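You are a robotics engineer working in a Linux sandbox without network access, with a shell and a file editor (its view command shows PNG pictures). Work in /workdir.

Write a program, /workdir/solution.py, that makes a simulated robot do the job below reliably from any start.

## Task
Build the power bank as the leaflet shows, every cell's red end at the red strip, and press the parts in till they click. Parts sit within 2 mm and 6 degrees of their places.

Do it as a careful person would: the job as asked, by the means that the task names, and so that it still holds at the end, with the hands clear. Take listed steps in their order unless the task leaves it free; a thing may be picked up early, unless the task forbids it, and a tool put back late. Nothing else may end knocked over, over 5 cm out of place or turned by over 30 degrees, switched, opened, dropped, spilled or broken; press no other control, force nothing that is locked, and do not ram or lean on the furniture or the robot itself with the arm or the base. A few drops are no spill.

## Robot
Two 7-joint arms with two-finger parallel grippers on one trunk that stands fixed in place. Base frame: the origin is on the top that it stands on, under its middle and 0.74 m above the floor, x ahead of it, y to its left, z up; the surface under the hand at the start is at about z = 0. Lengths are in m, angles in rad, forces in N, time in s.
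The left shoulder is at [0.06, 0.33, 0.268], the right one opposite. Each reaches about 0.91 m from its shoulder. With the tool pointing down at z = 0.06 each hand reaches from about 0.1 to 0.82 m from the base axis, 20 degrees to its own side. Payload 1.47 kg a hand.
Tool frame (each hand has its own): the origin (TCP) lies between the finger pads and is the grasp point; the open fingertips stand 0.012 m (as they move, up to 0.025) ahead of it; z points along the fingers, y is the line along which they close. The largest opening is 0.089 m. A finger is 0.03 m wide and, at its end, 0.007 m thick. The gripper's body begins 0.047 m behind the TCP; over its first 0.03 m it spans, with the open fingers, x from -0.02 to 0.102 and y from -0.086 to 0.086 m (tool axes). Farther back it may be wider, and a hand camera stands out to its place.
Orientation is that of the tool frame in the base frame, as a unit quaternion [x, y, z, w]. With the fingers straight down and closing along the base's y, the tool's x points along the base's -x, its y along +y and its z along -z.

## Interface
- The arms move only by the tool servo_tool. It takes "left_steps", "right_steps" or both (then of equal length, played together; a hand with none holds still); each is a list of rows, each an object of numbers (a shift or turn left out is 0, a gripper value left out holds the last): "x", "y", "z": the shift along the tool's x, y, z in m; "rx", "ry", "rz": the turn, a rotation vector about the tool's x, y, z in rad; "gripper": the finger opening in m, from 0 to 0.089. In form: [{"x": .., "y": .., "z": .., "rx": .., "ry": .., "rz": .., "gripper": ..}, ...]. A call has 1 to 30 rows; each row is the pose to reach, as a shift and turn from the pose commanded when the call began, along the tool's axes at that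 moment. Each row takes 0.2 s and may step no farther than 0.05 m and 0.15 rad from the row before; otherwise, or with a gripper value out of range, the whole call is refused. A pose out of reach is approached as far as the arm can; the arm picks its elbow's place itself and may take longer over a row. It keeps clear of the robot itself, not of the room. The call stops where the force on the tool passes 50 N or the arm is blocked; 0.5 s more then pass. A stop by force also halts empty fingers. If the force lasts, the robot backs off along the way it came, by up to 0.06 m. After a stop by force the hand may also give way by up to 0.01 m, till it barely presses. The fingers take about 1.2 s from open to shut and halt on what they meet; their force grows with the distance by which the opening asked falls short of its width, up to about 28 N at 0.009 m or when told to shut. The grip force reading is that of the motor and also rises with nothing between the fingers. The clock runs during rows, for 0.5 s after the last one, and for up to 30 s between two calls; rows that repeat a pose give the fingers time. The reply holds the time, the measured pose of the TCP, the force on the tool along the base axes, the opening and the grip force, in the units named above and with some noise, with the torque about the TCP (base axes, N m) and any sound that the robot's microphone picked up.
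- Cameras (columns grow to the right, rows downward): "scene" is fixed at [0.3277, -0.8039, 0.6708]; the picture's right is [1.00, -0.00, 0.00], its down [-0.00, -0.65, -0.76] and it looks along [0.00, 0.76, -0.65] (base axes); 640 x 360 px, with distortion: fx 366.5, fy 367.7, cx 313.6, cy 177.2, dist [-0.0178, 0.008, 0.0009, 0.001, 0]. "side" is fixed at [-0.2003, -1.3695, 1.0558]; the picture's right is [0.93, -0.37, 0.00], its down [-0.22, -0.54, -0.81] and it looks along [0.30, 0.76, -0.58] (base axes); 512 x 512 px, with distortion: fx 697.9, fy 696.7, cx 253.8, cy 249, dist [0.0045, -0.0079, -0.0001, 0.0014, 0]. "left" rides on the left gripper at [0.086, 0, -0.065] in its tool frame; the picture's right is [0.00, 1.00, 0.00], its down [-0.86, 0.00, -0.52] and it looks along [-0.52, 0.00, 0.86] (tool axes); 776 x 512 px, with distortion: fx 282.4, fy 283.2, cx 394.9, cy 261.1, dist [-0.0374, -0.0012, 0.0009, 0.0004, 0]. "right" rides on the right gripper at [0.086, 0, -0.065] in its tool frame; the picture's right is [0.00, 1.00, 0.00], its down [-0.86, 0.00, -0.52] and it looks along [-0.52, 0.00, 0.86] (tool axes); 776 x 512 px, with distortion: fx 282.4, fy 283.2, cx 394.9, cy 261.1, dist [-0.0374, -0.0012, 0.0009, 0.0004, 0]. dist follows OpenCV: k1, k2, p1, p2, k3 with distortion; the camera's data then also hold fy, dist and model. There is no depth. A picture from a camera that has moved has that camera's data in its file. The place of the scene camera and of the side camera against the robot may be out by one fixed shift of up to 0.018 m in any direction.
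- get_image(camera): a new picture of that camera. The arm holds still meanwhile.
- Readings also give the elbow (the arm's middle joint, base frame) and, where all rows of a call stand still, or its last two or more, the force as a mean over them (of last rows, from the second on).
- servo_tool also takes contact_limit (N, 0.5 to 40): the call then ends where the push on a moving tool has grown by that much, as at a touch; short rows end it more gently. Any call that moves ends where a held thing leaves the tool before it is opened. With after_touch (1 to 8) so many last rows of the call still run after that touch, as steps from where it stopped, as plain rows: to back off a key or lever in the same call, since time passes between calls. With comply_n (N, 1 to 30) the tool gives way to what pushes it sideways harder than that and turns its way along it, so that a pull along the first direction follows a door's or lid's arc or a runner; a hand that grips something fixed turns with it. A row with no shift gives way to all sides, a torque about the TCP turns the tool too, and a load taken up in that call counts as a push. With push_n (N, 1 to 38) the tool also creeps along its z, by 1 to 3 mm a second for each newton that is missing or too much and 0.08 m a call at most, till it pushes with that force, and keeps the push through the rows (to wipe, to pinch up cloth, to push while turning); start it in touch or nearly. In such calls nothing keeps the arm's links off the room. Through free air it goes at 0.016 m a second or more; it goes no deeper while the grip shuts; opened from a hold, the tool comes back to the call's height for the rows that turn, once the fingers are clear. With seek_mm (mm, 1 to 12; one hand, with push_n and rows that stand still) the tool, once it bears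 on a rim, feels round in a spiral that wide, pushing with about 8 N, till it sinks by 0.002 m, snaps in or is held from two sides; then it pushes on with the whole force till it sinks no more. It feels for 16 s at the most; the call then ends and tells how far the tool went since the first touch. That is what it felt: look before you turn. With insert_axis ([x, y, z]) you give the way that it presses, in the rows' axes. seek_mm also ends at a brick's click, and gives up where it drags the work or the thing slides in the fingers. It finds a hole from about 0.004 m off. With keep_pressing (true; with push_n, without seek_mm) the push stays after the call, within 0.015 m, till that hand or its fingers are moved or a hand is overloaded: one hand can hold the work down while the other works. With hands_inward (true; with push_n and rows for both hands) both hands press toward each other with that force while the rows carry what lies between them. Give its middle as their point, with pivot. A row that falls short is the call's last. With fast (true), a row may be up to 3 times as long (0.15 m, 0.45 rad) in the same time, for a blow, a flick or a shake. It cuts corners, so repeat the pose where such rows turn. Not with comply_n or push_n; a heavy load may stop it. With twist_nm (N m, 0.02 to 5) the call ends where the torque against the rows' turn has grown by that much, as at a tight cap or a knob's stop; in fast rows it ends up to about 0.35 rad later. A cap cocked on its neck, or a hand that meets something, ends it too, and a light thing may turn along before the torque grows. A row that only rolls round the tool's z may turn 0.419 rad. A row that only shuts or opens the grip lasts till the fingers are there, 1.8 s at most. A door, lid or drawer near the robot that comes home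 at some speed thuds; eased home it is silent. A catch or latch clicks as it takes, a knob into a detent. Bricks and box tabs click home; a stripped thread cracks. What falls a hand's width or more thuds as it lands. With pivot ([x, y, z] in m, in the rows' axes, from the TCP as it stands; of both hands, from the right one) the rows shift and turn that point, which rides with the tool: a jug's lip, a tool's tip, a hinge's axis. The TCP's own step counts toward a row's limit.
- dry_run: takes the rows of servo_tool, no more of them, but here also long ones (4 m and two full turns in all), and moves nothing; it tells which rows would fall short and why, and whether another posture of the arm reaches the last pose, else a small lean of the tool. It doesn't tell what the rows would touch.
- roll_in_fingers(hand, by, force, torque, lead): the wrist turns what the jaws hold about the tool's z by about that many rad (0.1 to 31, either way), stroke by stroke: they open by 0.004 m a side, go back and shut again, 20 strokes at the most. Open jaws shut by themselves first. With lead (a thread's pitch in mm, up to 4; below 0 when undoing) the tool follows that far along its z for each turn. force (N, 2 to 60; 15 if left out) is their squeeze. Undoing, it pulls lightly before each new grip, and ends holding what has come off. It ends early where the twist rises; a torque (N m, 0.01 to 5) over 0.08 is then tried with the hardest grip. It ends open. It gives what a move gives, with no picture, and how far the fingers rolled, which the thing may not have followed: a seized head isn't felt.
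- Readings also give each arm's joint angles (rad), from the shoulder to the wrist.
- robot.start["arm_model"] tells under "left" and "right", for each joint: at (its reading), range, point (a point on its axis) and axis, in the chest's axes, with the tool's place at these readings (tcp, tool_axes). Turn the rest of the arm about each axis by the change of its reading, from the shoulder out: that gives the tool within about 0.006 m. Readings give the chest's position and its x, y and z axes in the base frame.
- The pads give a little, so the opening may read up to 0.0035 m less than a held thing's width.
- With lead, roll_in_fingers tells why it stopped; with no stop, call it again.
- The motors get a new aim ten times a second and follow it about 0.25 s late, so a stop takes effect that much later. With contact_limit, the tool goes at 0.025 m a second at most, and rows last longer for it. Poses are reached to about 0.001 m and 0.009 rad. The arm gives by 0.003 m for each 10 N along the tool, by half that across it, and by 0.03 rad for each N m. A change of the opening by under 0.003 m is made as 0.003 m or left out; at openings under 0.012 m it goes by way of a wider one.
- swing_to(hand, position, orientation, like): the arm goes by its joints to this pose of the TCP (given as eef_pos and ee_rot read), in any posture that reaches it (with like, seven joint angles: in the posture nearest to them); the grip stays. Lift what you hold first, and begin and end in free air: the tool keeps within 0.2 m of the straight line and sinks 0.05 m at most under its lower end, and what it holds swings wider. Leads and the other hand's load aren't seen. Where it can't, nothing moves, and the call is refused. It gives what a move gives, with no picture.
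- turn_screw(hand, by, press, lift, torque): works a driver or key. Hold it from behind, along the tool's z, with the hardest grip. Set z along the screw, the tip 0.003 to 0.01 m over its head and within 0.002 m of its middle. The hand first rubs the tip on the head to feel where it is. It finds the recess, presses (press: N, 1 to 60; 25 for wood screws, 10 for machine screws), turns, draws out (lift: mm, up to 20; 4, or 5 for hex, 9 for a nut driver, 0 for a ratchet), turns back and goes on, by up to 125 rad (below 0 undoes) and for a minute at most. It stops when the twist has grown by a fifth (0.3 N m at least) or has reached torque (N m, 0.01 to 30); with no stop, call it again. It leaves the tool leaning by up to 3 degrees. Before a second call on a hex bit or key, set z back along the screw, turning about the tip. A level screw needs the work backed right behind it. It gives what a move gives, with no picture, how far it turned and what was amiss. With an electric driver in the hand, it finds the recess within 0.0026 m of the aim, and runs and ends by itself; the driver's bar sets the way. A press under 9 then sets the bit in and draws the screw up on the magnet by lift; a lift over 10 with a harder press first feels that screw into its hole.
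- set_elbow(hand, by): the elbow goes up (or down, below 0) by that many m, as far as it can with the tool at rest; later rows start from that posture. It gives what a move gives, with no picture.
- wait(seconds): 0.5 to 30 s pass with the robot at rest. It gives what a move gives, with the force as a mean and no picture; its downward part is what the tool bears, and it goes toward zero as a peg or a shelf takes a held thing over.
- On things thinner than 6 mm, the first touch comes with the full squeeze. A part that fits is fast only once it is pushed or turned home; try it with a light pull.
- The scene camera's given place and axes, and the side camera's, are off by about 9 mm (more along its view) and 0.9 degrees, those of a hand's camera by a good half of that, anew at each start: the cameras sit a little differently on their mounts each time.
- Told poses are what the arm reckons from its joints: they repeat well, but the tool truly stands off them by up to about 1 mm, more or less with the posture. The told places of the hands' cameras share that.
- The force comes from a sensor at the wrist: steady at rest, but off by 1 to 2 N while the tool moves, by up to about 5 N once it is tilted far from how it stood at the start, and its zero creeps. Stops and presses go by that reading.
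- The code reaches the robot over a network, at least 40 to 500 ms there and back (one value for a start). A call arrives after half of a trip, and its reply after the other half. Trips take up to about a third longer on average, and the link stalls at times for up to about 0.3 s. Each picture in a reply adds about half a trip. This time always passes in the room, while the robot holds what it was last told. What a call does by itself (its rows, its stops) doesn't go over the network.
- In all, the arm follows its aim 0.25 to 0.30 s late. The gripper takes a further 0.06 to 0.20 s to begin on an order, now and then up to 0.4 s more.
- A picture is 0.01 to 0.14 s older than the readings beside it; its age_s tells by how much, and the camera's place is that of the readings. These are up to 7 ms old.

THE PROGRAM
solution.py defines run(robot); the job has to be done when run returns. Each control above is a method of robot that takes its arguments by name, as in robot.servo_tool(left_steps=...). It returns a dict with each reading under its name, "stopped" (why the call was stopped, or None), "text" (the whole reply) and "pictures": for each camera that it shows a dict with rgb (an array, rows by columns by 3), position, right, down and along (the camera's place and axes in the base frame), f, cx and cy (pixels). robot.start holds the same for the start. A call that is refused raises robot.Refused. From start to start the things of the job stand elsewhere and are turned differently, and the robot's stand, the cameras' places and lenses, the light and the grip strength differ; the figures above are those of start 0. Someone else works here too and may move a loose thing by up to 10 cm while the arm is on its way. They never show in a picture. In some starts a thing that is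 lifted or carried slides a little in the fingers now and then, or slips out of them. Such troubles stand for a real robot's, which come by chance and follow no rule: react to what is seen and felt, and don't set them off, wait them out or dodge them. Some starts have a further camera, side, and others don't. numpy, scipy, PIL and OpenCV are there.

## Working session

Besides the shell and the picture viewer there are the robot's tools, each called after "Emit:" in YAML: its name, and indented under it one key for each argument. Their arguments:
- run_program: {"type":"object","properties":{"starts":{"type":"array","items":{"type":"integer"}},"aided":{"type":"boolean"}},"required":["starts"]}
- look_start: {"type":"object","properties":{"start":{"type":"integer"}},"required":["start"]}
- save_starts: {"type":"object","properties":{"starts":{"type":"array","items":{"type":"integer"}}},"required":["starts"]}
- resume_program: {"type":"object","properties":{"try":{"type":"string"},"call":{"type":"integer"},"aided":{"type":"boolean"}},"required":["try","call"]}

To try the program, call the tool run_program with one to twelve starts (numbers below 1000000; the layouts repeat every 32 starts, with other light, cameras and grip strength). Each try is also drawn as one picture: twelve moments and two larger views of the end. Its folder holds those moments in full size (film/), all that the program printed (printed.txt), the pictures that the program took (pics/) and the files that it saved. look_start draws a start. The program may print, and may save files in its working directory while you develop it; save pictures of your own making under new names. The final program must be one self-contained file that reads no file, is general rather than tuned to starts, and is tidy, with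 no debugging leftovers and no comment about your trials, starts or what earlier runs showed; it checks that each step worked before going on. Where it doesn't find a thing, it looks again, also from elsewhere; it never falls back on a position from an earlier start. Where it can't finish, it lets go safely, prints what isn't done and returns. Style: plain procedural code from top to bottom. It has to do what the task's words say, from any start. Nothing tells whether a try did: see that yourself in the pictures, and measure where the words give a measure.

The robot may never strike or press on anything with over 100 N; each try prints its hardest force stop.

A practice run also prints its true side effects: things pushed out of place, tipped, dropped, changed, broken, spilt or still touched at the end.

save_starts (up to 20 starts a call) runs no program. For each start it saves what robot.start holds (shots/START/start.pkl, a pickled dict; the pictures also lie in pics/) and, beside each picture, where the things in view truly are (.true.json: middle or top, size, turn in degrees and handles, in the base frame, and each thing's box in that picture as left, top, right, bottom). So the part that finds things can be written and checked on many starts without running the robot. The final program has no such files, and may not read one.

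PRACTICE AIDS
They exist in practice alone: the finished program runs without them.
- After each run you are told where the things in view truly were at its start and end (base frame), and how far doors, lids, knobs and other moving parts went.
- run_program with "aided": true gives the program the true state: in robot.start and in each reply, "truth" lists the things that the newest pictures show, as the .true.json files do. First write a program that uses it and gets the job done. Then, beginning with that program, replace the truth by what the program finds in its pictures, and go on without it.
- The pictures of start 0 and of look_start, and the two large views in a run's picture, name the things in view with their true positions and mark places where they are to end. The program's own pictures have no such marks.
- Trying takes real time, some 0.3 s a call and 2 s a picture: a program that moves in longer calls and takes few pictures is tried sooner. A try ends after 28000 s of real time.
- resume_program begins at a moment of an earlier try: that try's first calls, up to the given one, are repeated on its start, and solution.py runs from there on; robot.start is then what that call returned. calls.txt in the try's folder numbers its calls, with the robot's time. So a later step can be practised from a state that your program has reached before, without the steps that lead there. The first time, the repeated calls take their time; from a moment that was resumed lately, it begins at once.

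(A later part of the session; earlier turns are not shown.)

```bash
cd /workdir && cat src/b_arm.py src/g_plan.py
```

```text
# ---------------------------------------------------------------- arms

def other_hand(hand):
    return HANDS[hand == "left"]


def measured(hand):
    reply = world["reply"]
    return pose(reply[hand + "_eef_pos"], Rotation.from_quat(reply[hand + "_ee_rot"]).as_rotvec())


def opening(hand):
    return world["reply"][hand + "_opening"]


def gripping(hand):
    return opening(hand) > 1.5 * MM and world["reply"][hand + "_gripper_force"] > 5


def force_on(hand):
    return np.array(world["reply"][hand + "_wrist_force"])


def tip_reach(gap):
    """How far the fingertips stand ahead of the TCP at this opening."""
    return np.interp(gap / MM, [0, 8, 20, 30, 40, 60, 75, 89], [24.5, 25.3, 25.3, 25.1, 24.2, 21.2, 17.2, 12.2]) * MM


def rows_for(hand, poses, gap):
    back, rows, turn = inverse(world["aim"][hand]), [], np.zeros(3)
    for goal in poses:
        step = back @ goal
        short = turn_of(step)
        turn = short if np.linalg.norm(short - turn) < np.pi else short * (1 - 2 * np.pi / np.linalg.norm(short))
        rows.append(dict(zip(("x", "y", "z", "rx", "ry", "rz"), map(float, np.r_[step[:3, 3], turn]))))
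        if gap is not None:
            rows[-1]["gripper"] = float(gap)
    return {hand + "_steps": rows}


def listen(text):
    """Counts the clicks of the part at hand, and the parts built in earlier that pop out again."""
    for sound in text.partition("heard:")[2].split("\n")[0].split(","):
        if "snap" in sound:
            world["clicks"] += 1
        elif "pop" in sound and world["clicks"]:
            world["clicks"] -= 1
        elif "pop" in sound:
            world["popped"] += 1


def play(hand, poses, gap=None, **options):
    """Runs the tool through the poses; tells whether it arrived at the last one."""
    for first in range(0, len(poses), 30):
        chunk = poses[first:first + 30]
        reply = world["reply"] = world["robot"].servo_tool(**rows_for(hand, chunk, gap), **options)
        listen(reply["text"])
        goal, now = chunk[-1], measured(hand)
        miss = np.r_[now[:3, 3] - goal[:3, 3], turn_of(now @ inverse(goal))]
        # Rows count from the commanded pose: small misses are joint steps; large ones and stops have moved that pose.
        large = (np.abs(miss) > [1.5 * MM] * 3 + [0.015] * 3) | bool(reply["stopped"])
        taken = np.where(large, miss, 0.2 * miss)
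        aim = pose(turn=taken[3:]) @ goal
        aim[:3, 3] = goal[:3, 3] + taken[:3]
        world["aim"][hand] = aim
        if gripping(hand) or "left the tool" in reply["text"]:
            world["last hold"][hand] = now
        note_move(hand, miss, reply, options)
        if reply["stopped"] or "out of reach" in reply["text"]:
            return False
    return True


def straight(start, goal, step=0.04):
    shift, turn = goal[:3, 3] - start[:3, 3], turn_of(inverse(start) @ goal)
    count = int(max(np.linalg.norm(shift) / step, np.linalg.norm(turn) / 0.13)) + 1
    return [pose(shift * k / count) @ start @ pose(turn=turn * k / count) for k in range(1, count + 1)]


def can_reach(hand, poses):
    few = poses[::-1][::(len(poses) + 29) // 30][::-1]
    return "every row is in reach" in world["robot"].dry_run(**rows_for(hand, few, None))["text"]


def move(hand, goal, step=0.04, gap=None, **options):
    return play(hand, straight(world["aim"][hand], goal, step), gap, **options)


def rise(hand, height, step=0.03):
    aim = world["aim"][hand]
    return aim[2, 3] > height - 0.004 or move(hand, raised(aim, height - aim[2, 3]), step)


def give_way(hand, free, bearable):
    """Moves a little aside if the tool leans on something sideways; free is its force reading in the air."""
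    sideways = (force_on(hand) - free) * (1, 1, 0)
    load = np.linalg.norm(sideways)
    if load > bearable:
        move(hand, pose(sideways / load * np.clip(0.15 * load, 0.7, 1.8) * MM) @ world["aim"][hand])


def set_fingers(hand, gap):
    play(hand, [world["aim"][hand]], gap)
    return opening(hand)


def to_polar(hand, tool, posture):
    """Radius, bearing, height, heading against the bearing and lean of a tool pose, seen from the shoulder."""
    out = tool[:2, 3] - SHOULDER[hand]
    bearing = np.arctan2(out[1], out[0])
    axis = flat(0, 0, 0, -bearing)[:3, :3] @ tool[:3, 2]
    lean = np.cross([0, 0, -1], axis) / np.sinc(np.arccos(np.clip(-axis[2], -1, 1)) / np.pi)
    twist = yaw_of(pose(turn=-lean) @ flat(0, 0, 0, -bearing) @ tool)
    middle = -2.4 * posture
    return np.array([np.hypot(*out), bearing, tool[2, 3], middle + wrap(twist - middle), lean[0], lean[1]])


def from_polar(hand, radius, bearing, height, twist, lean_aside=0.0, lean_in=0.0):
    place = flat(*SHOULDER[hand], height, bearing) @ pose((radius, 0, 0), (lean_aside, lean_in, 0))
    return place @ pointing_down(0, 0, 0, twist)


def suits(hand, tool, posture):
    """Posture 0 is the usual one; with the wrist flipped to either side (1, -1) the tool gets nearer the arm's foot."""
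    radius, bearing, _, twist, _, lean_in = to_polar(hand, tool, posture)
    if posture == 0:
        return radius + 0.2 * min(lean_in, 0.1) >= 0.23 and abs(twist) <= 2.55
    return radius <= 0.48 and -4.85 <= twist * posture <= 0.15 and abs(bearing - 1.95 * posture) <= 2.6


def posture_for(hand, tools):
    side = 1 if to_polar(hand, tools[0], 0)[3] < 0 else -1
    for posture in (world["posture"][hand], 0, side, -side):
        if all(suits(hand, tool, posture) for tool in tools):
            return posture
    return None


def arc(hand, goal, start=None):
    """A way round the arm's own foot that keeps back from the leaflet while the tool turns."""
    start, front = world["aim"][hand] if start is None else start, world["front"]
    inner = [pose((min(front - tool[0, 3], 0), 0, 0)) @ tool for tool in (start, goal)]
    first, last = (to_polar(hand, tool, world["posture"][hand]) for tool in inner)
    change = last - first
    length = np.linalg.norm([change[0], change[1] * max(first[0], last[0]), change[2]])
    turn = max(abs(change[1] + change[3]) + np.linalg.norm(change[4:]), abs(change[1]))
    count = int(max(length / 0.034, turn / 0.12)) + 1
    poses = straight(start, inner[0], 0.03)
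    for k in range(1, count + 1):
        point = first + change * k / count
        point[0] = min(point[0], (front - SHOULDER[hand][0]) / max(np.cos(point[1]), 0.1))
        poses += straight(poses[-1], from_polar(hand, *point), 0.045)
    return poses + straight(poses[-1], goal, 0.03)


def way_to(hand, goal, start=None):
    start = world["aim"][hand] if start is None else start
    return straight(start, goal, 0.03) if distance(start, goal) < 0.11 else arc(hand, goal, start)


def swing(hand, tool, posture):
    _, bearing, _, twist, _, _ = to_polar(hand, tool, posture)
    if posture == 0:
        like = np.array([bearing, -0.5, 0, 2.4, 0, 1.0, -twist])
    else:
        like = np.array([bearing - 1.95 * posture, 0.37, 2.27 * posture, 2.05,
                         2.6 * posture, -0.89, -2.6 * posture - twist])
    like[::2] *= -OUTER_SIDE[hand]
    try:
        world["reply"] = world["robot"].swing_to(hand=hand, position=tool[:3, 3].tolist(), like=like.tolist(),
                                                 orientation=Rotation.from_matrix(tool[:3, :3]).as_quat().tolist())
    except world["robot"].Refused:
        note("!! swing refused")
        return
    world["aim"][hand], world["posture"][hand] = measured(hand) if world["reply"]["stopped"] else tool, posture
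    note_swing(hand, like, tool)


def change_posture(hand, posture):
    station = from_polar(hand, 0.40, 0.7 * OUTER_SIDE[hand], 0.30, 0.0, lean_in=-0.5)
    play(hand, arc(hand, station))
    if posture and world["posture"][hand]:
        swing(hand, station, 0)
    swing(hand, station, posture)


def park(hand):
    if not world["parked"][hand]:
        rest = from_polar(hand, 0.36, 1.45 * OUTER_SIDE[hand], 0.22, 0.0, lean_in=0.35)
        rise(hand, TRAVEL_HEIGHT)
        if not can_reach(hand, arc(hand, rest)):
            change_posture(hand, 0)
        play(hand, arc(hand, rest))
        world["parked"][hand] = True


def travel(hand, goal, gap=None, posture=None):
    """Takes the empty hand over the things on the table to a pose above them; tells whether it got there."""
    park(other_hand(hand))
    world["parked"][hand] = False
    if posture is None:
        posture = posture_for(hand, [goal]) or 0
    rise(hand, min(TRAVEL_HEIGHT, goal[2, 3]))
    if posture == world["posture"][hand] and can_reach(hand, way_to(hand, goal)):
        return play(hand, way_to(hand, goal), gap)
    rise(hand, TRAVEL_HEIGHT)
    change_posture(hand, posture)
    return can_reach(hand, arc(hand, goal)) and play(hand, arc(hand, goal), gap)


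def start_up(robot):
    world.update({"robot": robot, "reply": robot.start, "clicks": 0, "popped": 0, "front": 0.40, "located": None,
                  "mount": {hand: np.zeros(6) for hand in HANDS}})
    world.update({key: {} for key in ("aim", "posture", "parked", "last hold")})
    world.update({key: {} for key in ("case", "mean case", "sighted", "holds", "holders")})
    world.update({key: [] for key in ("loose", "built", "ruled out", "put aside")})
    for hand in HANDS:
        world["aim"][hand], world["posture"][hand], world["parked"][hand] = measured(hand), 0, False
        swing(hand, from_polar(hand, 0.33, 0.3 * OUTER_SIDE[hand], 0.32, 0.0), 0)


# ---------------------------------------------------------------- choosing a grasp

GRIPPER_BODY = np.r_[corners([0.105], (-0.03, 0.03), [-0.05]), corners((-0.02, 0.02), (-0.065, 0.065), [-0.047])]
FINGER_PLAY = 0.006
# The room left between the part and each open finger, with its drawback.
PLAYS = [(FINGER_PLAY, 0), (0.004, 1), (0.0022, 3)]


def lowest_fingertip(tool, width):
    outer = width / 2 + FINGER_PLAY + 0.007
    return apply(tool, corners((-0.015, 0.015), (-outer, outer), [tip_reach(width)]))[:, 2].min()


def tip_offset(hand, tool):
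    return apply(tool, (0, 0, 0.025))[:2] - SHOULDER[hand]


def least_radius(hand, tool):
    """About how near to the arm's foot the fingertips get with the tool turned like this."""
    _, _, _, twist, _, lean_in = to_polar(hand, tool, 0)
    return 0.165 - 0.15 * lean_in + 0.03 * max(-np.cos(twist), 0)


def awkwardness(hand, tool, margin=0.0):
    """0 where the arm reaches the pose with ease, more where it may not, infinite where it is not to try."""
    radius = np.linalg.norm(tip_offset(hand, tool))
    short, body = least_radius(hand, tool) + margin - radius, apply(tool, GRIPPER_BODY)
    by_trunk = np.linalg.norm(body[:, :2], axis=1).min() < 0.06
    to_other_arm = np.linalg.norm(body[:, :2] - SHOULDER[other_hand(hand)], axis=1).min()
    if short > 0.06 or radius > 0.72 or by_trunk or to_other_arm < 0.045 or posture_for(hand, [tool]) is None:
        return np.inf
    into_leaflet = -(to_leaflet(body) + 0.4 * body[:, 2]).min()
    return (max(short, 0) / 0.01 + max(short - margin - 0.008, 0) / 0.0016 + max(radius - 0.5, 0) / 0.1
            + max(into_leaflet, 0) / 0.005 + 8 * (to_other_arm < 0.15) + 0.2 * (not suits(hand, tool, 0)))


def obstacles(part):
    """Points on the case and on the other things near this part."""
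    points = []
    for (x0, x1, y0, y1, top), side in itertools.product(CASE_BLOCKS, (-1, 1)):
        half = np.array([x1 - x0, y1 - y0]) / 2
        block = grid(flat((x0 + x1) / 2, side * (y0 + y1) / 2, top, 0), half, min(*half, 4))
        points.append(apply(world["case"]["left"], block * MM))
    others = [other for other in known_things() if other is not part]
    for name, place in others:
        thing = THINGS[name]
        top = grid(np.eye(4), thing["half size"], min(4, *thing["half size"]))
        if name == "cell":
            top[..., 2] = np.sqrt(np.maximum(CELL_RADIUS ** 2 - top[..., 0] ** 2, 0))
            points.append(apply(place, top * MM))
        else:
            points += [apply(place, (top + (0, 0, height)) * MM) for height in (0, -thing["depth"])]
        if name == "cover":
            points.append(apply(place, grid(flat(0, 0, thing["peak"], 0), (44, 8), 4) * MM))
    in_use = {name: flat(*place[:2, 3], 0, yaw_of(place)) for name, place in others if "holder" in THINGS[name]}
    for name, place in {**in_use, **world["holders"]}.items():
        half, centre, top = THINGS[name]["holder"]
        points += [apply(place, grid(flat(*np.multiply(centre, side), top, 0), half, 2) * MM) for side in (-1, 1)]
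    points = np.concatenate([some.reshape(-1, 3) for some in points])
    return np.r_[points[np.linalg.norm(points - part[1][:3, 3], axis=1) < 0.2], [(0, 0, -1)]]


def clearance(tool, width, points, play=FINGER_PLAY):
    """How far the points are from the room that the open fingers and the gripper's body sweep on their way in."""
    x, y, z = apply(inverse(tool), points).T
    behind = tip_reach(width) - z
    fingers = np.max([np.abs(x) - 0.015, np.abs(y) - width / 2 - play - 0.0075 - 0.15 * behind, -behind], axis=0)
    body = np.max([np.abs(x - 0.041) - 0.063, np.abs(y) - 0.07, z + 0.045], axis=0)
    return min(fingers.min(), body.min())


def crowding(tool, width, points):
    """The cost of the things in the fingers' way, the room left in mm, and the play that makes the best of it."""
    choices = []
    for play, drawback in PLAYS:
        room = clearance(tool, width, points, play) / MM
        choices.append((drawback + 1.5 * max(2 - room, 0) + 3 * max(-room, 0), room, play))
        if room > 2:
            break
    return min(choices)


def usual_holds(name):
    """The part's own grips from above, also slid along the fingers and leant."""
    thing, holds = THINGS[name], []
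    for heading, width, depth, rim, drawback in thing["grips"]:
        by_ends = name == "cell" and heading == ALONG_X
        slides = (0, -7, 7) if by_ends else (0, -12, 12, -22, 22) if name == "cell" else (0,)
        pitches = (0,) if by_ends or max(thing["half size"]) > 40 else (0, -8, 8, -16, 16, -23, 23)
        spins = (0, -8, 8, -16, 16, -23, 23) if name == "cell" else (0,)
        for flip, slide, pitch, spin in itertools.product((0, np.pi), slides, pitches, spins):
            tips = pointing_down(thing.get("grip shift", 0) * MM * (heading == ALONG_X), 0, -depth * MM, heading + flip)
            grasp = tips @ pose((slide * MM, 0, 0), (0, np.radians(pitch), 0)) @ pose((0, 0, -tip_reach(width * MM)))
            holds.append({"cost": drawback + (abs(pitch) + abs(spin)) / 12 + abs(slide) / 15, "grasp": grasp,
                          "spin": np.radians(spin), "width": width * MM, "rim": None if pitch and rim == 0 else rim,
                          "thin": depth > thing["depth"] - 2})
    return holds


def other_holds(name):
    """Grips across any two faces of a part, from any side."""
    half, holds = np.array([*THINGS[name]["half size"], THINGS[name]["depth"] / 2]), []
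    for across, inward, beside in itertools.permutations(range(3)):
        reach = half[beside]
        slides = [0] + [0.5 * reach, 0.75 * reach, reach + 6, reach + 11.5] * int(reach > 3)
        bites = [6, 3.5] if half[inward] > 3.5 else [2 * half[inward] - 0.7]
        for side, flip, slide, bite in itertools.product((-1, 1), (-1, 1), {*slides, *np.negative(slides)}, bites):
            grasp, width, overlap = np.eye(4), 2 * half[across] * MM, reach + 15 - abs(slide)
            grasp[:3, 1], grasp[:3, 2] = flip * np.eye(3)[across], side * np.eye(3)[inward]
            grasp[:3, 0] = np.cross(grasp[:3, 1], grasp[:3, 2])
            from_middle = apply(grasp, (slide, 0, bite - half[inward] - tip_reach(width) / MM))
            grasp[:3, 3] = (from_middle - (0, 0, half[2])) * MM
            cost = 3 + abs(slide) / 40 + (overlap < 10) + 2 * (overlap < 5) + (bite < bites[0])
            if width < 0.06:
                holds.append({"cost": cost, "grasp": grasp, "spin": 0, "width": width, "rim": None,
                              "thin": len(bites) == 1})
    return holds


def level_holds(name, place):
    """Grips from straight above for a part that leans on something."""
    half, holds = np.array([*THINGS[name]["half size"], THINGS[name]["depth"] / 2]) * MM, []
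    points = box_corners(name, place)
    for across in np.flatnonzero((np.abs(place[2, :3]) < 0.3) & (half < 0.03)):
        width, heading = 2 * half[across], np.arctan2(place[1, across], place[0, across])
        for flip, slide, bite in itertools.product((-1, 1), (0, -8, 8, -14, 14), (9, 6, 3.5)):
            tips = pointing_down(*points[:, :2].mean(0), points[:, 2].max() - bite * MM, heading + flip * np.pi / 2)
            lean = np.cross(tips[:3, 1], place[:3, across]) * np.sign(tips[:3, 1] @ place[:3, across])
            tool = tips @ pose(turn=lean @ tips[:3, :3]) @ pose((slide * MM, 0, -tip_reach(width)))
            holds.append({"cost": 11 + abs(slide) / 8 - bite / 4, "grasp": inverse(place) @ tool, "spin": 0,
                          "width": width, "rim": None, "thin": False, "second": (9, None)})
    return holds


def holds_for(name):
    if name not in world["holds"]:
        holds = usual_holds(name) + ([] if name in ("cell", "cover") else other_holds(name))
        world["holds"][name] = sorted(holds, key=lambda hold: hold["cost"])
    return world["holds"][name]


def from_above(hold):
    return hold["grasp"][2, 2] < -0.8


def gripper_points(hold):
    inner, tip = hold["width"] / 2, tip_reach(hold["width"])
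    fingers = corners(np.linspace(-0.015, 0.015, 7), (-inner - 0.008, -inner, inner, inner + 0.008),
                      tip - np.arange(0, 0.07, 0.005))
    body = corners(np.linspace(-0.03, 0.112, 7), np.linspace(-0.09, 0.09, 7), (-0.04, -0.08, -0.12))
    return apply(hold["grasp"], np.r_[fingers, body])


def second_hold(name, first):
    """The cost of the best hold from above for the other hand while this one lasts, and that hold or None."""
    if "second" not in first:
        first["second"] = (9, None)
        for hold in holds_for(name):
            if hold["grasp"][2, 2] < -0.999 and hold["cost"] < first["second"][0]:
                room = min(clearance(one["grasp"], one["width"], gripper_points(other))
                           for one, other in ((hold, first), (first, hold)))
                cost = hold["cost"] + max(4 - room / MM, 0)
                if room > 0.9 * MM and cost < first["second"][0]:
                    first["second"] = (cost, hold)
    return first["second"]


def was_refused(hand, posture, tool):
    return any((hand, posture) == refusal[:2] and distance(tool, refusal[2]) < 0.025 for refusal in world["refused"])


def misses_like(tool):
    """How often the fingers have failed to get a hold just like this."""
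    tips = apply(tool, (0, 0, 0.025))
    return sum(np.linalg.norm(tips - apply(other, (0, 0, 0.025))) < 5 * MM and abs(tool[:3, 1] @ other[:3, 1]) > 0.9
               for other in world["missed"])


def hover_over(hand, tool, back):
    """The pose from which the camera sees the grasp in mid-picture, moved off the arm's foot if need be."""
    hover = tool @ pose((0, 0, -back))
    out = tip_offset(hand, hover)
    short = max(least_radius(hand, hover) + 0.02, 0.19) - np.linalg.norm(out)
    return pose(np.r_[out / np.linalg.norm(out) * max(short, 0), 0]) @ hover


def plans_with(hand, part, hold, tool, seat):
    """The ways for this arm to take the part with this tool pose: straight to its seat, or to set it down first."""
    name, place = part
    hover = hover_over(hand, tool, 0.12 if name == "cover" else 0.085)
    seated = world["case"][hand] @ seat @ hold["grasp"]
    fits_in = hold["rim"] is not None and (upright(place) or max(THINGS[name]["half size"]) > 28)
    for posture in (0, 1, -1):
        if all(suits(hand, spot, posture) for spot in (tool, hover)) and not was_refused(hand, posture, tool):
            detour = awkwardness(hand, seated) if fits_in and suits(hand, seated, posture) else np.inf
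            direct = detour < 6 and not was_refused(hand, posture, seated)
            cost = (detour if direct else 6) + 0.5 * (posture != world["posture"][hand]) + 0.05 * abs(posture)
            yield {"cost": cost + 4 * (posture != 0 and not from_above(hold)), "hand": hand, "posture": posture,
                   "part": part, "hold": hold, "tool": tool, "hover": hover, "seated": seated, "direct": direct,
                   "held": inverse(hold["grasp"])}


def grasps_of(part):
    """The holds that suit the way in which the part lies, the simplest first: each with its cost and its tool pose."""
    name, place = part
    ground = np.clip(box_corners(*part)[:, 2].min(), 0, 4 * MM)
    leaning = np.abs(place[2, :3]).max() < 0.97 and name not in ("cell", "cover")
    for hold in sorted(holds_for(name) + (level_holds(name, place) if leaning else []), key=lambda hold: hold["cost"]):
        tool = place @ pose(turn=(0, hold["spin"], 0)) @ hold["grasp"]
        too_low = ground + MM - lowest_fingertip(tool, hold["width"])
        wanted = hold["rim"] is None or not world["only aside"]
        if wanted and tool[2, 2] < -0.75 and too_low < (5 if hold["thin"] else 2) * MM:
            yield hold, hold["cost"] + max(too_low / MM - 2, 0) + 8 * misses_like(tool), raised(tool, max(too_low, 0))


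def choose_grasp(name, seat, earlier, loyalty):
    """The best part, hand and hold to fill this seat; a part that has fallen comes first, then the earlier choice."""
    best = {"cost": np.inf}
    for part in [part for part in world["loose"] if part[0] == name]:
        others, located = obstacles(part), part is world["located"]
        for hold, cost, tool in grasps_of(part):
            if hold["cost"] + 20 * (not located) >= best["cost"]:
                break
            crowded, room, play = crowding(tool, hold["width"], others)
            cost += crowded + (15 * (world["unmeasured"] and hold["width"] < 18 * MM) if located else 20)
            if not from_above(hold) and cost < best["cost"]:
                cost += second_hold(name, hold)[0]
            for hand in HANDS:
                changed = earlier is not None and (hand != earlier["hand"] or distance(tool, earlier["tool"]) > 0.03)
                effort = cost + 0.3 * min(distance(world["aim"][hand], tool) / 0.15, 3) + loyalty * changed
                effort += awkwardness(hand, tool) if effort < best["cost"] else 0
                for plan in plans_with(hand, part, hold, tool, seat) if effort < best["cost"] else ():
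                    plan.update(cost=plan["cost"] + effort, room=room, gap=hold["width"] + 2 * play)
                    best = min(best, plan, key=lambda plan: plan["cost"])
    return best if best["cost"] < np.inf else None


def footprint_of(part):
    """The frame, level with the part's underside, and the half size of the smallest rectangle round it from above."""
    box = box_corners(*part)
    middle, size, angle = cv2.minAreaRect(box[:, :2].astype(np.float32) * 1000)
    return flat(*np.multiply(middle, MM), box[:, 2].min(), np.radians(angle)), np.multiply(size, MM / 2)


def way_out(part):
    """The shift over free ground after which the fingers get round the part best."""
    (frame, half), points = footprint_of(part), obstacles(part)
    points = np.r_[points[points[:, 2] > frame[2, 3] - 3 * MM], [(0, 0, -1)]]
    props = points[points[:, 2] > frame[2, 3] + 2.5 * MM]
    walls = points[points[:, 2] > box_corners(*part)[:, 2].mean() + 2.5 * MM]
    overlap = lambda some, shift: (half - np.abs(apply(inverse(frame), some - shift)[:, :2])).min(1).max(initial=0) / MM
    grasps, choices = list(grasps_of(part))[:60], []
    for angle in yaw_of(frame) + np.arange(16) * np.pi / 8:
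        for length in range(8, 70, 6):
            shift = np.array([np.cos(angle), np.sin(angle), 0]) * length * MM
            blocked = overlap(walls, shift) - overlap(walls, 0) > 1.5
            costs = [hold["cost"] + 1.5 * max(6 - clearance(pose(shift) @ tool, hold["width"], points) / MM, 0)
                     for hold, _, tool in grasps]
            choices.append((min(costs) + 0.04 * length + 3 * overlap(props, shift) + 50 * blocked, shift))
            if blocked:
                break
    return min(choices, key=lambda choice: choice[0])[1]


def place_to_press(plan):
    """The pose in which the shut fingers bear on the top of the part, as clear of other things as can be."""
    (frame, half), points, choices = footprint_of(plan["part"]), obstacles(plan["part"]), []
    height = box_corners(*plan["part"])[:, 2].max() - frame[2, 3] + tip_reach(0)
    for spot in corners(*[np.linspace(-1, 1, 5) * min(size + 2 * MM, 0.05) for size in half], [height]):
        for turn in (0, np.pi / 2, -np.pi / 2):
            tool = pointing_down(*apply(frame, spot), yaw_of(plan["tool"]) + turn)
            if suits(plan["hand"], tool, plan["posture"]):
                cost = max(3 - clearance(tool, 0, points, 0) / MM, 0) + 0.5 * np.abs(spot[:2] / half).sum()
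                choices.append((cost + 0.3 * abs(turn) + awkwardness(plan["hand"], tool), tool))
    return min(choices, key=lambda choice: choice[0], default=(0, plan["tool"]))[1]


def free_spots(plan, attitude, grounds, drawback):
    """Poses for setting the held part down on ground of these paints, the same way up as this one, the best first."""
    hand, name, step = plan["hand"], plan["part"][0], 0.006
    resting = pose((*-attitude[:2, 3], -box_corners(name, attitude)[:, 2].min())) @ attitude
    points = grid(flat(0.28, world["jig"][1][1, 3], 0, 0), (0.24, 0.54), step)
    bare = (paint_maps(world["survey"], points, grounds).sum(0) > 0.6) & on_bench(points, 0.02)
    for other, place in [world["jig"], *world["loose"], *world["holders"].items()]:
        bare &= ~in_box(points, place, np.maximum(THINGS[other]["half size"], 15))
    room = cv2.distanceTransform(np.pad(bare, 1).astype(np.uint8), cv2.DIST_L2, 5)[1:-1, 1:-1] * step
    footprint, spots = grid(np.eye(4), THINGS[name]["half size"], min(THINGS[name]["half size"])) * MM, []
    for point in points[::4, ::4][room[::4, ::4] > 0.02]:
        for turn in (0, np.pi / 2, -np.pi / 2, np.pi):
            spot = flat(*point[:2], 0, 0.95 * turn) @ resting
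            space = sample(room, (apply(spot, footprint) - points[0, 0])[..., :2] / step).min()
            tool = spot @ inverse(plan["held"])
            if space > 0.012 and np.linalg.norm(point) > 0.17 and suits(hand, tool, plan["posture"]):
                spots.append((drawback(tool) + max(0.04 - space, 0) / 0.005 + 0.4 * abs(turn), spot))
    return [spot for cost, spot in sorted(spots, key=lambda spot: spot[0]) if cost < np.inf]


def meeting_poses(plan, second):
    """Poses of both tools for handing the part over beyond the case, each hand from its own side, the best first."""
    giver, taker, name = plan["hand"], other_hand(plan["hand"]), plan["part"][0]
    grasps, centred = (inverse(plan["held"]), second["grasp"]), pose((0, 0, THINGS[name]["depth"] / 2 * MM))
    onward = Rotation.align_vectors([(0, OUTER_SIDE[taker], 0)], [grasps[0][:3, 2] - grasps[1][:3, 2]])[0].as_rotvec()
    choices = []
    for roll, swivel in itertools.product(np.arange(16) * np.pi / 8, (0, -0.35, 0.35)):
        place = flat(world["front"] + 0.02, 0, 0, swivel) @ pose(turn=(0, roll, 0)) @ pose(turn=onward) @ centred
        bodies = np.concatenate([apply(place @ grasp, GRIPPER_BODY) for grasp in grasps] + [box_corners(name, place)])
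        tools = [raised(place, 0.075 - bodies[:, 2].min()) @ grasp for grasp in grasps]
        none_upward = max(tool[2, 2] for tool in tools) < 0.1
        if none_upward and suits(giver, tools[0], plan["posture"]) and suits(taker, tools[1], 0):
            twists = [to_polar(hand, tool, 0)[3] for hand, tool in zip((giver, taker), tools)]
            choices.append((2 * (tools[0][2, 2] + tools[1][2, 2]) + abs(swivel) + 0.1 * np.square(twists).sum(), tools))
    return [tools for _, tools in sorted(choices, key=lambda choice: choice[0])]
```

```bash
cd /workdir && cat src/h_work.py
```

```text
# ---------------------------------------------------------------- handling a part

def holding(plan):
    width = plan["hold"]["width"]
    return width - 1.5 * MM < opening(plan["hand"]) < width + np.clip(width / 2, 2 * MM, 3 * MM)


def carried_over(plan, tool):
    """The pose above this one at which the held part clears the things on the table."""
    return raised(tool, CARRY_HEIGHT - box_corners(plan["part"][0], tool @ plan["held"])[:, 2].min())


def carry(plan, goal):
    """Takes the held part to a pose above the things; tells whether it arrived there."""
    hand = plan["hand"]
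    if not (rise(hand, carried_over(plan, world["aim"][hand])[2, 3], 0.02) and holding(plan)):
        return False
    return play(hand, way_to(hand, goal)) and holding(plan)


def sight_case(plan, view, least_marks, held=()):
    """Renews the case's place from this picture, as the arm's own errors change with its pose."""
    hand, clear = plan["hand"], unhidden(view)
    case = world["mean case"][hand]
    for name, place in [*held] + [(name, case @ seat) for name, seat in world["built"] if name in ("cell", "bar")]:
        blot(clear, view, box_corners(name, place))
    seen, numbers, _ = fit_case(view, case, 0.002, clear)
    note_case(plan, seen, numbers)
    if len(numbers) >= least_marks and distance(seen, case) < 3.5 * MM and abs(yaw_of(inverse(case) @ seen)) < 0.007:
        world["case"][hand] = flat(*seen[:2, 3], 0, yaw_of(seen))


def look_at_seat(plan):
    """Views the case with the hand turned as it will be at the seat, and with its camera over the marks in the bays."""
    hand, over = plan["hand"], carried_over(plan, plan["seated"])
    case = world["case"][hand] = world["mean case"][hand]
    beyond = max(apply(inverse(case) @ over, (0.086, 0, 0))[0] - 0.06, 0)
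    spots = [spot for spot in (pose(-beyond * case[:3, 0]) @ over, over) if suits(hand, spot, plan["posture"])]
    if any(travel(hand, spot, 0.089, plan["posture"]) for spot in spots):
        sight_case(plan, take_view(hand), 3)
        world["sighted"][hand] = (plan["posture"], plan["seated"])
    else:
        world["refused"].append((hand, plan["posture"], plan["seated"]))


def look_at_part(plan):
    """Brings the hand over the part and looks at it, from two places unless it was seen all round just now."""
    hand, hover, (name, place) = plan["hand"], plan["hover"], plan["part"]
    asides = [hover @ pose(shift) for shift in ((-0.07, 0, 0), (0, 0.06, 0), (0, -0.06, 0))]
    asides = [aside for aside in asides if awkwardness(hand, aside, 0.02) < 0.25 + awkwardness(hand, hover, 0.02)
              and suits(hand, aside, plan["posture"])]
    located, views = plan["part"] is world["located"], []
    for spot in [hover] if located else asides[:1] + [hover]:
        arrived = travel(hand, spot, max(plan["gap"], 0.06), plan["posture"])
        if arrived:
            views.append(take_view(hand))
    if not arrived:
        world["refused"].append((hand, plan["posture"], plan["tool"]))
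        return False
    if still_there(plan["part"], views) if located else look_closely(name, views, place):
        return True
    forget(plan["part"])
    if not look_round(name, place):
        world["ruled out"].append(plan["part"])
    return False


def approach(plan):
    """The way down to the grasp, and its last part; on a thin part that goes on till the fingers feel the ground."""
    beyond = plan["hold"]["thin"] * (0.003 if from_above(plan["hold"]) else 0.006)
    near, close, end = (plan["tool"] @ pose((0, 0, ahead)) for ahead in (-0.045, -0.004, beyond))
    return straight(world["aim"][plan["hand"]], near, 0.02), straight(near, close, 0.005) + straight(close, end, 0.0015)


def lifted(plan, tool):
    return hover_over(plan["hand"], carried_over(plan, tool), 0)


def within_reach(plan):
    """Tries the way to the part, up again and on to the seat without moving; keeps in mind what is out of reach."""
    hand, tool = plan["hand"], plan["tool"]
    way = sum(approach(plan), []) + [raised(tool, 0.02), lifted(plan, tool)]
    checks = [(way, tool), (way + way_to(hand, carried_over(plan, plan["seated"]), way[-1]), plan["seated"])]
    for poses, goal in checks[:1 + plan["direct"]]:
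        if not can_reach(hand, poses):
            note("  no reach", "seat" * (goal is not tool))
            world["refused"].append((hand, plan["posture"], goal))
            return False
    return True


def prepare(name, seat):
    """Chooses a part and a grasp, checks both on the spot and leaves the hand over it; gives that plan, or None."""
    searching, plan, seen, looks = searches(name), None, False, 0
    for _ in range(100):
        plan = choose_grasp(name, seat, plan, max(looks / 2, 1))
        note_plan(name, plan)
        if plan is None:
            seen = False
            if next(searching, False):
                continue
            return None
        hand, posture = plan["hand"], plan["posture"]
        sighted_in, sighted = world["sighted"].get(hand, (None, None))
        if plan["direct"] and name != "cell" and (sighted_in != posture or distance(sighted, plan["seated"]) > 0.04):
            look_at_seat(plan)
        elif not seen or distance(plan["hover"], world["aim"][hand]) > 0.035 or posture != world["posture"][hand]:
            seen = look_at_part(plan)
            looks = seen * (looks + 1)
        elif within_reach(plan):
            return plan
        else:
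            looks = 0
    return None


def close_on(plan):
    """Moves the open fingers in and shuts them on the part; tells whether they hold it."""
    hand, tool, hold = plan["hand"], plan["tool"], plan["hold"]
    down, last = approach(plan)
    set_fingers(hand, plan["gap"])
    arrived = play(hand, down)
    touched = arrived and not play(hand, last, contact_limit=4)
    if arrived and hold["thin"] and not touched:
        move(hand, tool @ pose((0, 0, 0 if from_above(hold) else 0.003)))
    short = apply(inverse(measured(hand)), tool[:3, 3])
    note("  short", short * 1000, touched)
    shut = np.linalg.norm(np.r_[short[:2], max(short[2], 0)]) < 2.5 * MM
    if shut:
        if touched:
            move(hand, measured(hand) @ pose((0, 0, tip_reach(plan["gap"]) - tip_reach(hold["width"]))))
        set_fingers(hand, 0)
        off = apply(inverse(measured(hand)), tool[:3, 3]) * (1, 0, not (touched and hold["thin"]))
        plan["held"] = pose(off) @ plan["held"]
    if shut and holding(plan):
        return True
    note("  MISSED op %.1f" % (opening(hand) / MM))
    world["missed"].append(tool)
    if opening(hand) < 1.5 * MM and short[2] < MM:
        world["empty"].append(apply(tool, (0, 0, 0.022)))
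    let_go(plan)
    return False


def drag_clear(plan):
    """Sets the shut fingers on a part that they can't get round, and slides it to where there is more room."""
    hand, tool, shift = plan["hand"], place_to_press(plan), way_out(plan["part"])
    if not move(hand, raised(tool, 0.06), 0.02):
        return
    set_fingers(hand, 0)
    move(hand, raised(tool, 0.02), 0.01)
    free = force_on(hand)
    move(hand, raised(tool, -np.ptp(box_corners(*plan["part"])[:, 2]) - 3 * MM), 0.002, contact_limit=3)
    start = world["aim"][hand]
    note("  drag", shift * 1000, "touch %.1f" % ((start[2, 3] - tool[2, 3]) / MM))
    for spot in straight(start, pose(shift) @ start, 0.003) if start[2, 3] < tool[2, 3] + 3 * MM else ():
        here = raised(spot, world["aim"][hand][2, 3] - spot[2, 3])
        if not play(hand, [here], push_n=5) or np.linalg.norm((force_on(hand) - free)[:2]) > 10:
            break
    give_way(hand, free, 4)
    rise(hand, tool[2, 3] + 0.02, 0.006)


def let_go(plan, gap=None):
    hand = plan["hand"]
    set_fingers(hand, gap or plan["gap"])
    move(hand, world["aim"][hand] @ pose((0, 0, -0.035)), 0.008)


def only_measured(plan):
    """The lens and the key are only 1 mm longer than high: after a fall the fingers tell which way they lie."""
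    name, width, place = plan["part"][0], plan["hold"]["width"], measured(plan["hand"]) @ plan["held"]
    if not world["unmeasured"] or width < 18 * MM:
        return False
    world["unmeasured"] = False
    note("  measured", "%.2f" % (opening(plan["hand"]) / MM), "for", width)
    if (opening(plan["hand"]) > 19.45 * MM) != (width > 19.5 * MM):
        place = way_round(name, place, [], world["last place"][name], ALIKE_TURNS[4:])
    elif not upright(place):
        return False
    world["located"] = (name, place)
    world["loose"].append(world["located"])
    let_go(plan)
    return True


def lift(plan):
    hand, start = plan["hand"], world["aim"][plan["hand"]]
    move(hand, raised(start, 0.03), 0.006)
    clear = holding(plan) and measured(hand)[2, 3] > start[2, 3] + 0.015
    return clear and move(hand, lifted(plan, start), 0.015) and holding(plan)


def hand_over(plan):
    """Passes a part that lay on its side or back to the other hand, which takes its top; tells whether that worked."""
    giver, taker, second = plan["hand"], other_hand(plan["hand"]), plan["hold"]["second"][1]
    if second is None or plan["posture"]:
        return False
    if world["posture"][taker]:
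        change_posture(taker, 0)
        world["parked"][taker] = False
        park(taker)
    behind = pose((0, 0, -0.07))
    meeting = next((tools for tools in meeting_poses(plan, second)[:12] if can_reach(giver, arc(giver, tools[0]))
                    and can_reach(taker, arc(taker, tools[1] @ behind) + [tools[1]])), None)
    note("  meeting", meeting and [to_polar(h, t, 0) for h, t in zip((giver, taker), meeting)])
    if meeting is None or not (rise(giver, meeting[0][2, 3] + 0.03, 0.02) and carry(plan, meeting[0])):
        return False
    grasp = second["grasp"] @ pose((0, 0, 0.003 * (plan["part"][0] == "bar")))
    tool = measured(giver) @ plan["held"] @ grasp
    taking = dict(plan, hand=taker, posture=0, hold=dict(second, thin=False), tool=tool, held=inverse(grasp),
                  gap=second["width"] + 2 * FINGER_PLAY)
    world["parked"][taker] = False
    taken = play(taker, arc(taker, tool @ behind), taking["gap"]) and holding(plan) and close_on(taking)
    note_handover(plan, taking, taken)
    if taken:
        let_go(plan)
        plan.update(taking)
    leaving = other_hand(plan["hand"])
    move(leaving, world["aim"][leaving] @ behind, 0.02)
    park(leaving)
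    return taken and holding(plan)


def check_hold(plan):
    """From one picture over the seat: how the part lies in the fingers, and where the case stands."""
    hand, name, view = plan["hand"], plan["part"][0], take_view(plan["hand"])
    tool, guess = view["tool"], view["tool"] @ plan["held"]
    if name == "cell":
        along_top = apply(guess, grid(flat(0, 0, 6, 0), (4, 30), 2) * MM)
        reds = share_of("red", sample(colours_of(view), project(view, along_top)))
        if reds[:4].mean() > reds[-4:].mean() + 0.3:
            note("  reversed cell")
            plan["held"] = plan["held"] @ flat(0, 0, 0, np.pi)
            return False
    pitch = 1e-5 if name == "cell" else 0.015
    lengthwise = 1.5 if plan["part"] is world["located"] else 0.4 if THINGS[name]["half size"][0] > 80 else 0.9
    search = [5 * MM, 0, 3 * MM, 0, 3 * pitch, 0]
    doubt = np.array([lengthwise * MM, 0.4 * MM, 1.5 * MM, 0.003, pitch, 0.005])
    place, support = fit_edges(name, [view], guess, tool @ pose((0, 0, 0.022)), search, doubt, 0)
    note_held(plan, inverse(tool) @ place, support)
    slid = np.linalg.norm(place[:3, 3] - guess[:3, 3]) > 2 * MM
    if support > (0.85 if slid and name != "cover" else 0.7):
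        # The fingers centre the part; where it seems to lie aside, the camera does.
        plan["held"] = inverse(tool) @ place
        world["mount"][hand][0] -= plan["held"][1, 3] * (name not in ("cell", "cover"))
        plan["held"][1, 3] = 0
    sight_case(plan, view, 3 if name == "cell" else 8, [(name, guess)])
    return True


def push(hand, forces):
    """Pushes harder and harder till the part clicks."""
    for force in forces:
        if not world["clicks"]:
            play(hand, [world["aim"][hand]] * 3, push_n=force)
            note("  push", force, world["clicks"], "%.1f" % (measured(hand)[2, 3] / MM))


def work_in(plan, goal, free):
    """Lowers the part gently; where it meets a rim, wiggles it under a light push. Gives how far it stays too high."""
    hand, axes = plan["hand"], world["case"][plan["hand"]][:3, :2]
    proud = lambda: measured(hand)[2, 3] - goal[2, 3] - THINGS[plan["part"][0]].get("slack", 1.2) * MM
    move(hand, goal, 0.002, contact_limit=3)
    note_in(plan, goal)
    for lengthwise, across in ((1.5, -2.8), (-1.5, 2.8), (2.5, -2.8), (-2.5, 2.8), (3.5, -2.8), (-3.5, 2.8)):
        if proud() < 0 or not holding(plan):
            break
        shifts = [(lengthwise * np.sin(phase), across * np.sin(4 * phase)) for phase in np.arange(1, 11) * np.pi / 10]
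        play(hand, [pose(axes @ shift * MM) @ world["aim"][hand] for shift in shifts], push_n=3.5)
        note_in(plan, goal)
        give_way(hand, free, 2.5)
    return proud()


def put_in(plan, seat):
    """Takes the held part to its seat, lowers it and lets go; tells whether it went in."""
    hand, name, hold = plan["hand"], plan["part"][0], plan["hold"]
    note_seat(plan, seat)
    for offset in (0, 3, -3):
        over = carried_over(plan, world["case"][hand] @ seat @ inverse(plan["held"]))
        if not (carry(plan, over) and check_hold(plan)):
            return False
        tipped = seat @ pose(turn=(0, THINGS[name].get("dip", 0), 0))
        seated = world["case"][hand] @ tipped @ inverse(plan["held"]) @ pose((offset * MM, 0, 0))
        goal = raised(seated, max(hold["rim"] * MM - lowest_fingertip(seated, hold["width"]), 0.5 * MM))
        entry = raised(seated, (40 + THINGS[name]["depth"]) * MM - seat[2, 3])
        entry = raised(entry, max(goal[2, 3] + 4 * MM - entry[2, 3], 0))
        if not (move(hand, entry, 0.015) and holding(plan)):
            break
        free = force_on(hand)
        proud = work_in(plan, goal, free)
        if not holding(plan):
            break
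        if hold["rim"] == 0 and proud < 1.5 * MM:
            push(hand, (16,) if proud < 0 else (16, 24))
        is_in = proud < 0 or world["clicks"] > 0
        if is_in:
            set_fingers(hand, hold["width"] + (0.0045 if name in ("board", "display") else 0.01))
        for _ in range(3):
            give_way(hand, free, 1.2)
        rise(hand, entry[2, 3] + 0.012 * is_in, 0.008 if is_in else 0.003)
        if is_in:
            return True
    return False


def set_down(plan, spots):
    """Sets the held part down at the first of these poses that the arm reaches; tells whether it did."""
    hand = plan["hand"]
    goals = [spot @ inverse(plan["held"]) for spot in spots]
    goal = next((goal for goal in goals if can_reach(hand, way_to(hand, carried_over(plan, goal)) + [goal])), None)
    note("  set down", goal if goal is None else goal[:3, 3] * 1000)
    if goal is None or not carry(plan, carried_over(plan, goal)):
        return False
    if not (move(hand, raised(goal, 0.035), 0.015) and holding(plan)):
        return False
    if move(hand, raised(goal, 0.007), 0.004, contact_limit=3):
        move(hand, raised(goal, -0.006), 0.001, contact_limit=2)
    placed = holding(plan)
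    let_go(plan)
    return placed


def press_home(hand, name, seat):
    """Feels with shut fingers whether the part is down in its seat, and presses it till it clicks."""
    thing = THINGS[name]
    on_part = (thing.get("grip shift", 0) * MM, 0, thing.get("peak", 0) * MM + tip_reach(0))
    top = apply(world["case"][hand] @ seat, on_part)
    heading = yaw_of(world["case"][hand]) + (ALONG_Y if name in ("cell", "plate") else ALONG_X)
    tool = min((pointing_down(*top, heading + flip) for flip in (0, np.pi)),
               key=lambda tool: awkwardness(hand, tool) + distance(tool, world["aim"][hand]))
    above = raised(tool, 0.035)
    if not (travel(hand, above) or travel(hand, above, posture=0)):
        return False
    set_fingers(hand, 0)
    move(hand, raised(tool, 0.012), 0.015)
    touched = not move(hand, raised(tool, -0.005), 0.002, contact_limit=3)
    proud = measured(hand)[2, 3] - tool[2, 3]
    note("  press", name, touched, "proud %.1f" % (proud / MM))
    if touched and proud < 4 * MM:
        push(hand, (14, 22, 30) if thing.get("clicks") else (10,))
    flush = touched and abs(measured(hand)[2, 3] - tool[2, 3]) < 3.5 * MM and abs(proud) < 2.5 * MM
    move(hand, raised(tool, max(TRAVEL_HEIGHT - tool[2, 3], 0.04)), 0.02)
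    note_after(hand, name, seat)
    return world["clicks"] > 0 if thing.get("clicks") else flush


# ---------------------------------------------------------------- the job

def seat_under(name, place):
    """The open seat in which the part lies, the right way round; or None."""
    for seat in open_seats(name):
        off = inverse(world["case"]["left"] @ seat) @ place
        if np.abs(off[:2, 3]).max() < 3 * MM and off[2, 3] < 5 * MM and off[1, 1] > 0.99 and off[2, 2] > 0.99:
            return seat
    return None


def lower_and_open(hand):
    """If the fingers still hold something, lowers it till it rests on what is below, and lets go."""
    if gripping(hand):
        move(hand, raised(world["aim"][hand], -world["aim"][hand][2, 3]), 0.003, contact_limit=3)
        set_fingers(hand, min(opening(hand) + 2 * FINGER_PLAY, 0.089))
        move(hand, world["aim"][hand] @ pose((0, 0, -0.035)), 0.008)


def put_aside(plan):
    """Sets down what is between the fingers, if it can on the table and upright; tells whether it stands so."""
    hand, standing, jig = plan["hand"], holding(plan) and from_above(plan["hold"]), world["jig"][1]
    if not holding(plan):
        plan.update(hold=dict(plan["hold"], width=opening(hand)))
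    plan["gap"] = min(opening(hand) + 2 * FINGER_PLAY, 0.089)
    handy = lambda tool: awkwardness(hand, tool, 0.08) + 3 * np.linalg.norm(tool[:2, 3] - jig[:2, 3])
    attitude = jig if from_above(plan["hold"]) else plan["part"][1]
    placed = set_down(plan, free_spots(plan, attitude, ["white"], handy)[:40:4])
    if holding(plan):
        world["refused"].append((hand, plan["posture"], plan["tool"]))
        near = lambda tool: 60 * distance(tool, world["aim"][hand])
        nearby = free_spots(plan, measured(hand) @ plan["held"], ["white", "blue"], near)
        set_down(plan, nearby[:12] + [plan["part"][1]])
    lower_and_open(hand)
    return placed and standing


def take_to_seat(plan, seat):
    """Takes the gripped part into its seat and presses it home, or else puts it aside; tells how that ended."""
    if lift(plan) and (from_above(plan["hold"]) or hand_over(plan)) and plan["direct"] and put_in(plan, seat):
        return "home" if world["clicks"] or press_home(plan["hand"], plan["part"][0], seat) else "loose"
    return "aside" if opening(plan["hand"]) > 1.5 * MM and put_aside(plan) else "loose"


def find_again(name, hand, before):
    """Looks for a part that is not where it should be; gives the seat if it lies in one and can be pressed home."""
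    note("  look round LOST", before[:3, 3] * 1000)
    seat = seat_under(*world["located"]) if look_round(name, before) else None
    if seat is not None and (world["clicks"] or press_home(hand, name, seat)):
        forget(world["located"])
        return seat
    if seat is not None and name == "bar":
        # Its two faces look alike, but it only clicks the right way up.
        world["located"][1][:] = turned(name, world["located"][1], pose(turn=(np.pi, 0, 0)))
    return None


def begin_step(only_aside=False):
    world.update({"only aside": only_aside, "clicks": 0, "unmeasured": False, "last place": {}})
    world.update({key: [] for key in ("refused", "missed", "empty", "ruled out")})


def build_in(name):
    """Puts such a part into an open seat and presses it home; gives that seat, or None if it is not built in."""
    misses, dragged = 0, False
    for _ in range(ATTEMPTS):
        seat = open_seats(name)[0]
        plan = prepare(name, seat)
        if plan is None:
            return None
        part, before, outcome = plan["part"], plan["part"][1], "loose"
        fallen = part is world["located"]
        if "holder" in THINGS[name] and not fallen:
            world["holders"].setdefault(name, flat(*before[:2, 3], 0, yaw_of(before)))
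        dragged = misses > 1 or (fallen and plan["room"] < -1 and not dragged)
        if dragged:
            drag_clear(plan)
        forget(part)
        gripped = not dragged and close_on(plan)
        misses = 0 if dragged or gripped else misses + 1
        if gripped:
            if only_measured(plan):
                continue
            outcome = take_to_seat(plan, seat)
            before = world["last place"][name] = world["last hold"][plan["hand"]] @ plan["held"]
        if outcome == "home":
            return seat
        rise(plan["hand"], TRAVEL_HEIGHT)
        if outcome == "aside":
            note("  placed", before[:3, 3] * 1000)
            world["put aside"].append(name)
            world["refused"] = []
            world["loose"].append((name, flat(*before[:2, 3], THINGS[name]["depth"] * MM, yaw_of(before))))
            if world["only aside"]:
                return None
        elif (seat := find_again(name, plan["hand"], before)) is not None:
            return seat
    return None


def press_again():
    """Presses the parts built in so far, the last first, till all that were heard to pop out have clicked again."""
    for name, seat in world["built"][::-1]:
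        if world["popped"] and THINGS[name].get("clicks"):
            world["clicks"] = 0
            clicked = press_home(min(HANDS, key=world["parked"].get), name, seat)
            world["popped"] -= clicked


def secure_cells():
    """Sets any cell that lies on the very edge of a mat down on the bare table, as a nudge would roll it away."""
    for part in [part for part in world["loose"] if part[0] == "cell" and on_brink(part[1])]:
        begin_step(only_aside=True)
        forget(part)
        if not look_round(*part):
            world["loose"].append(part)
        elif world["located"][1][2, 3] > (CELL_RADIUS + 2) * MM:
            build_in("cell")
        world["located"] = None


def build():
    if find_case():
        find_loose_parts()
        secure_cells()
        for name, _ in STEPS:
            begin_step()
            seat = build_in(name)
            if seat is None:
                return
            world["built"].append((name, seat))
            press_again()


def run(robot):
    start_up(robot)
    try:
        build()
    except robot.Refused as refusal:
        print("The robot refused a move:", refusal)
    for hand in HANDS:
        lower_and_open(hand)
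        park(hand)
    missing = [name for name, _ in STEPS[len(world["built"]):]]
    if missing:
        print("Not done, these parts are not built in:", ", ".join(missing))
    if world["popped"]:
        print("Not done: a part popped out of its seat and did not click again.")
```

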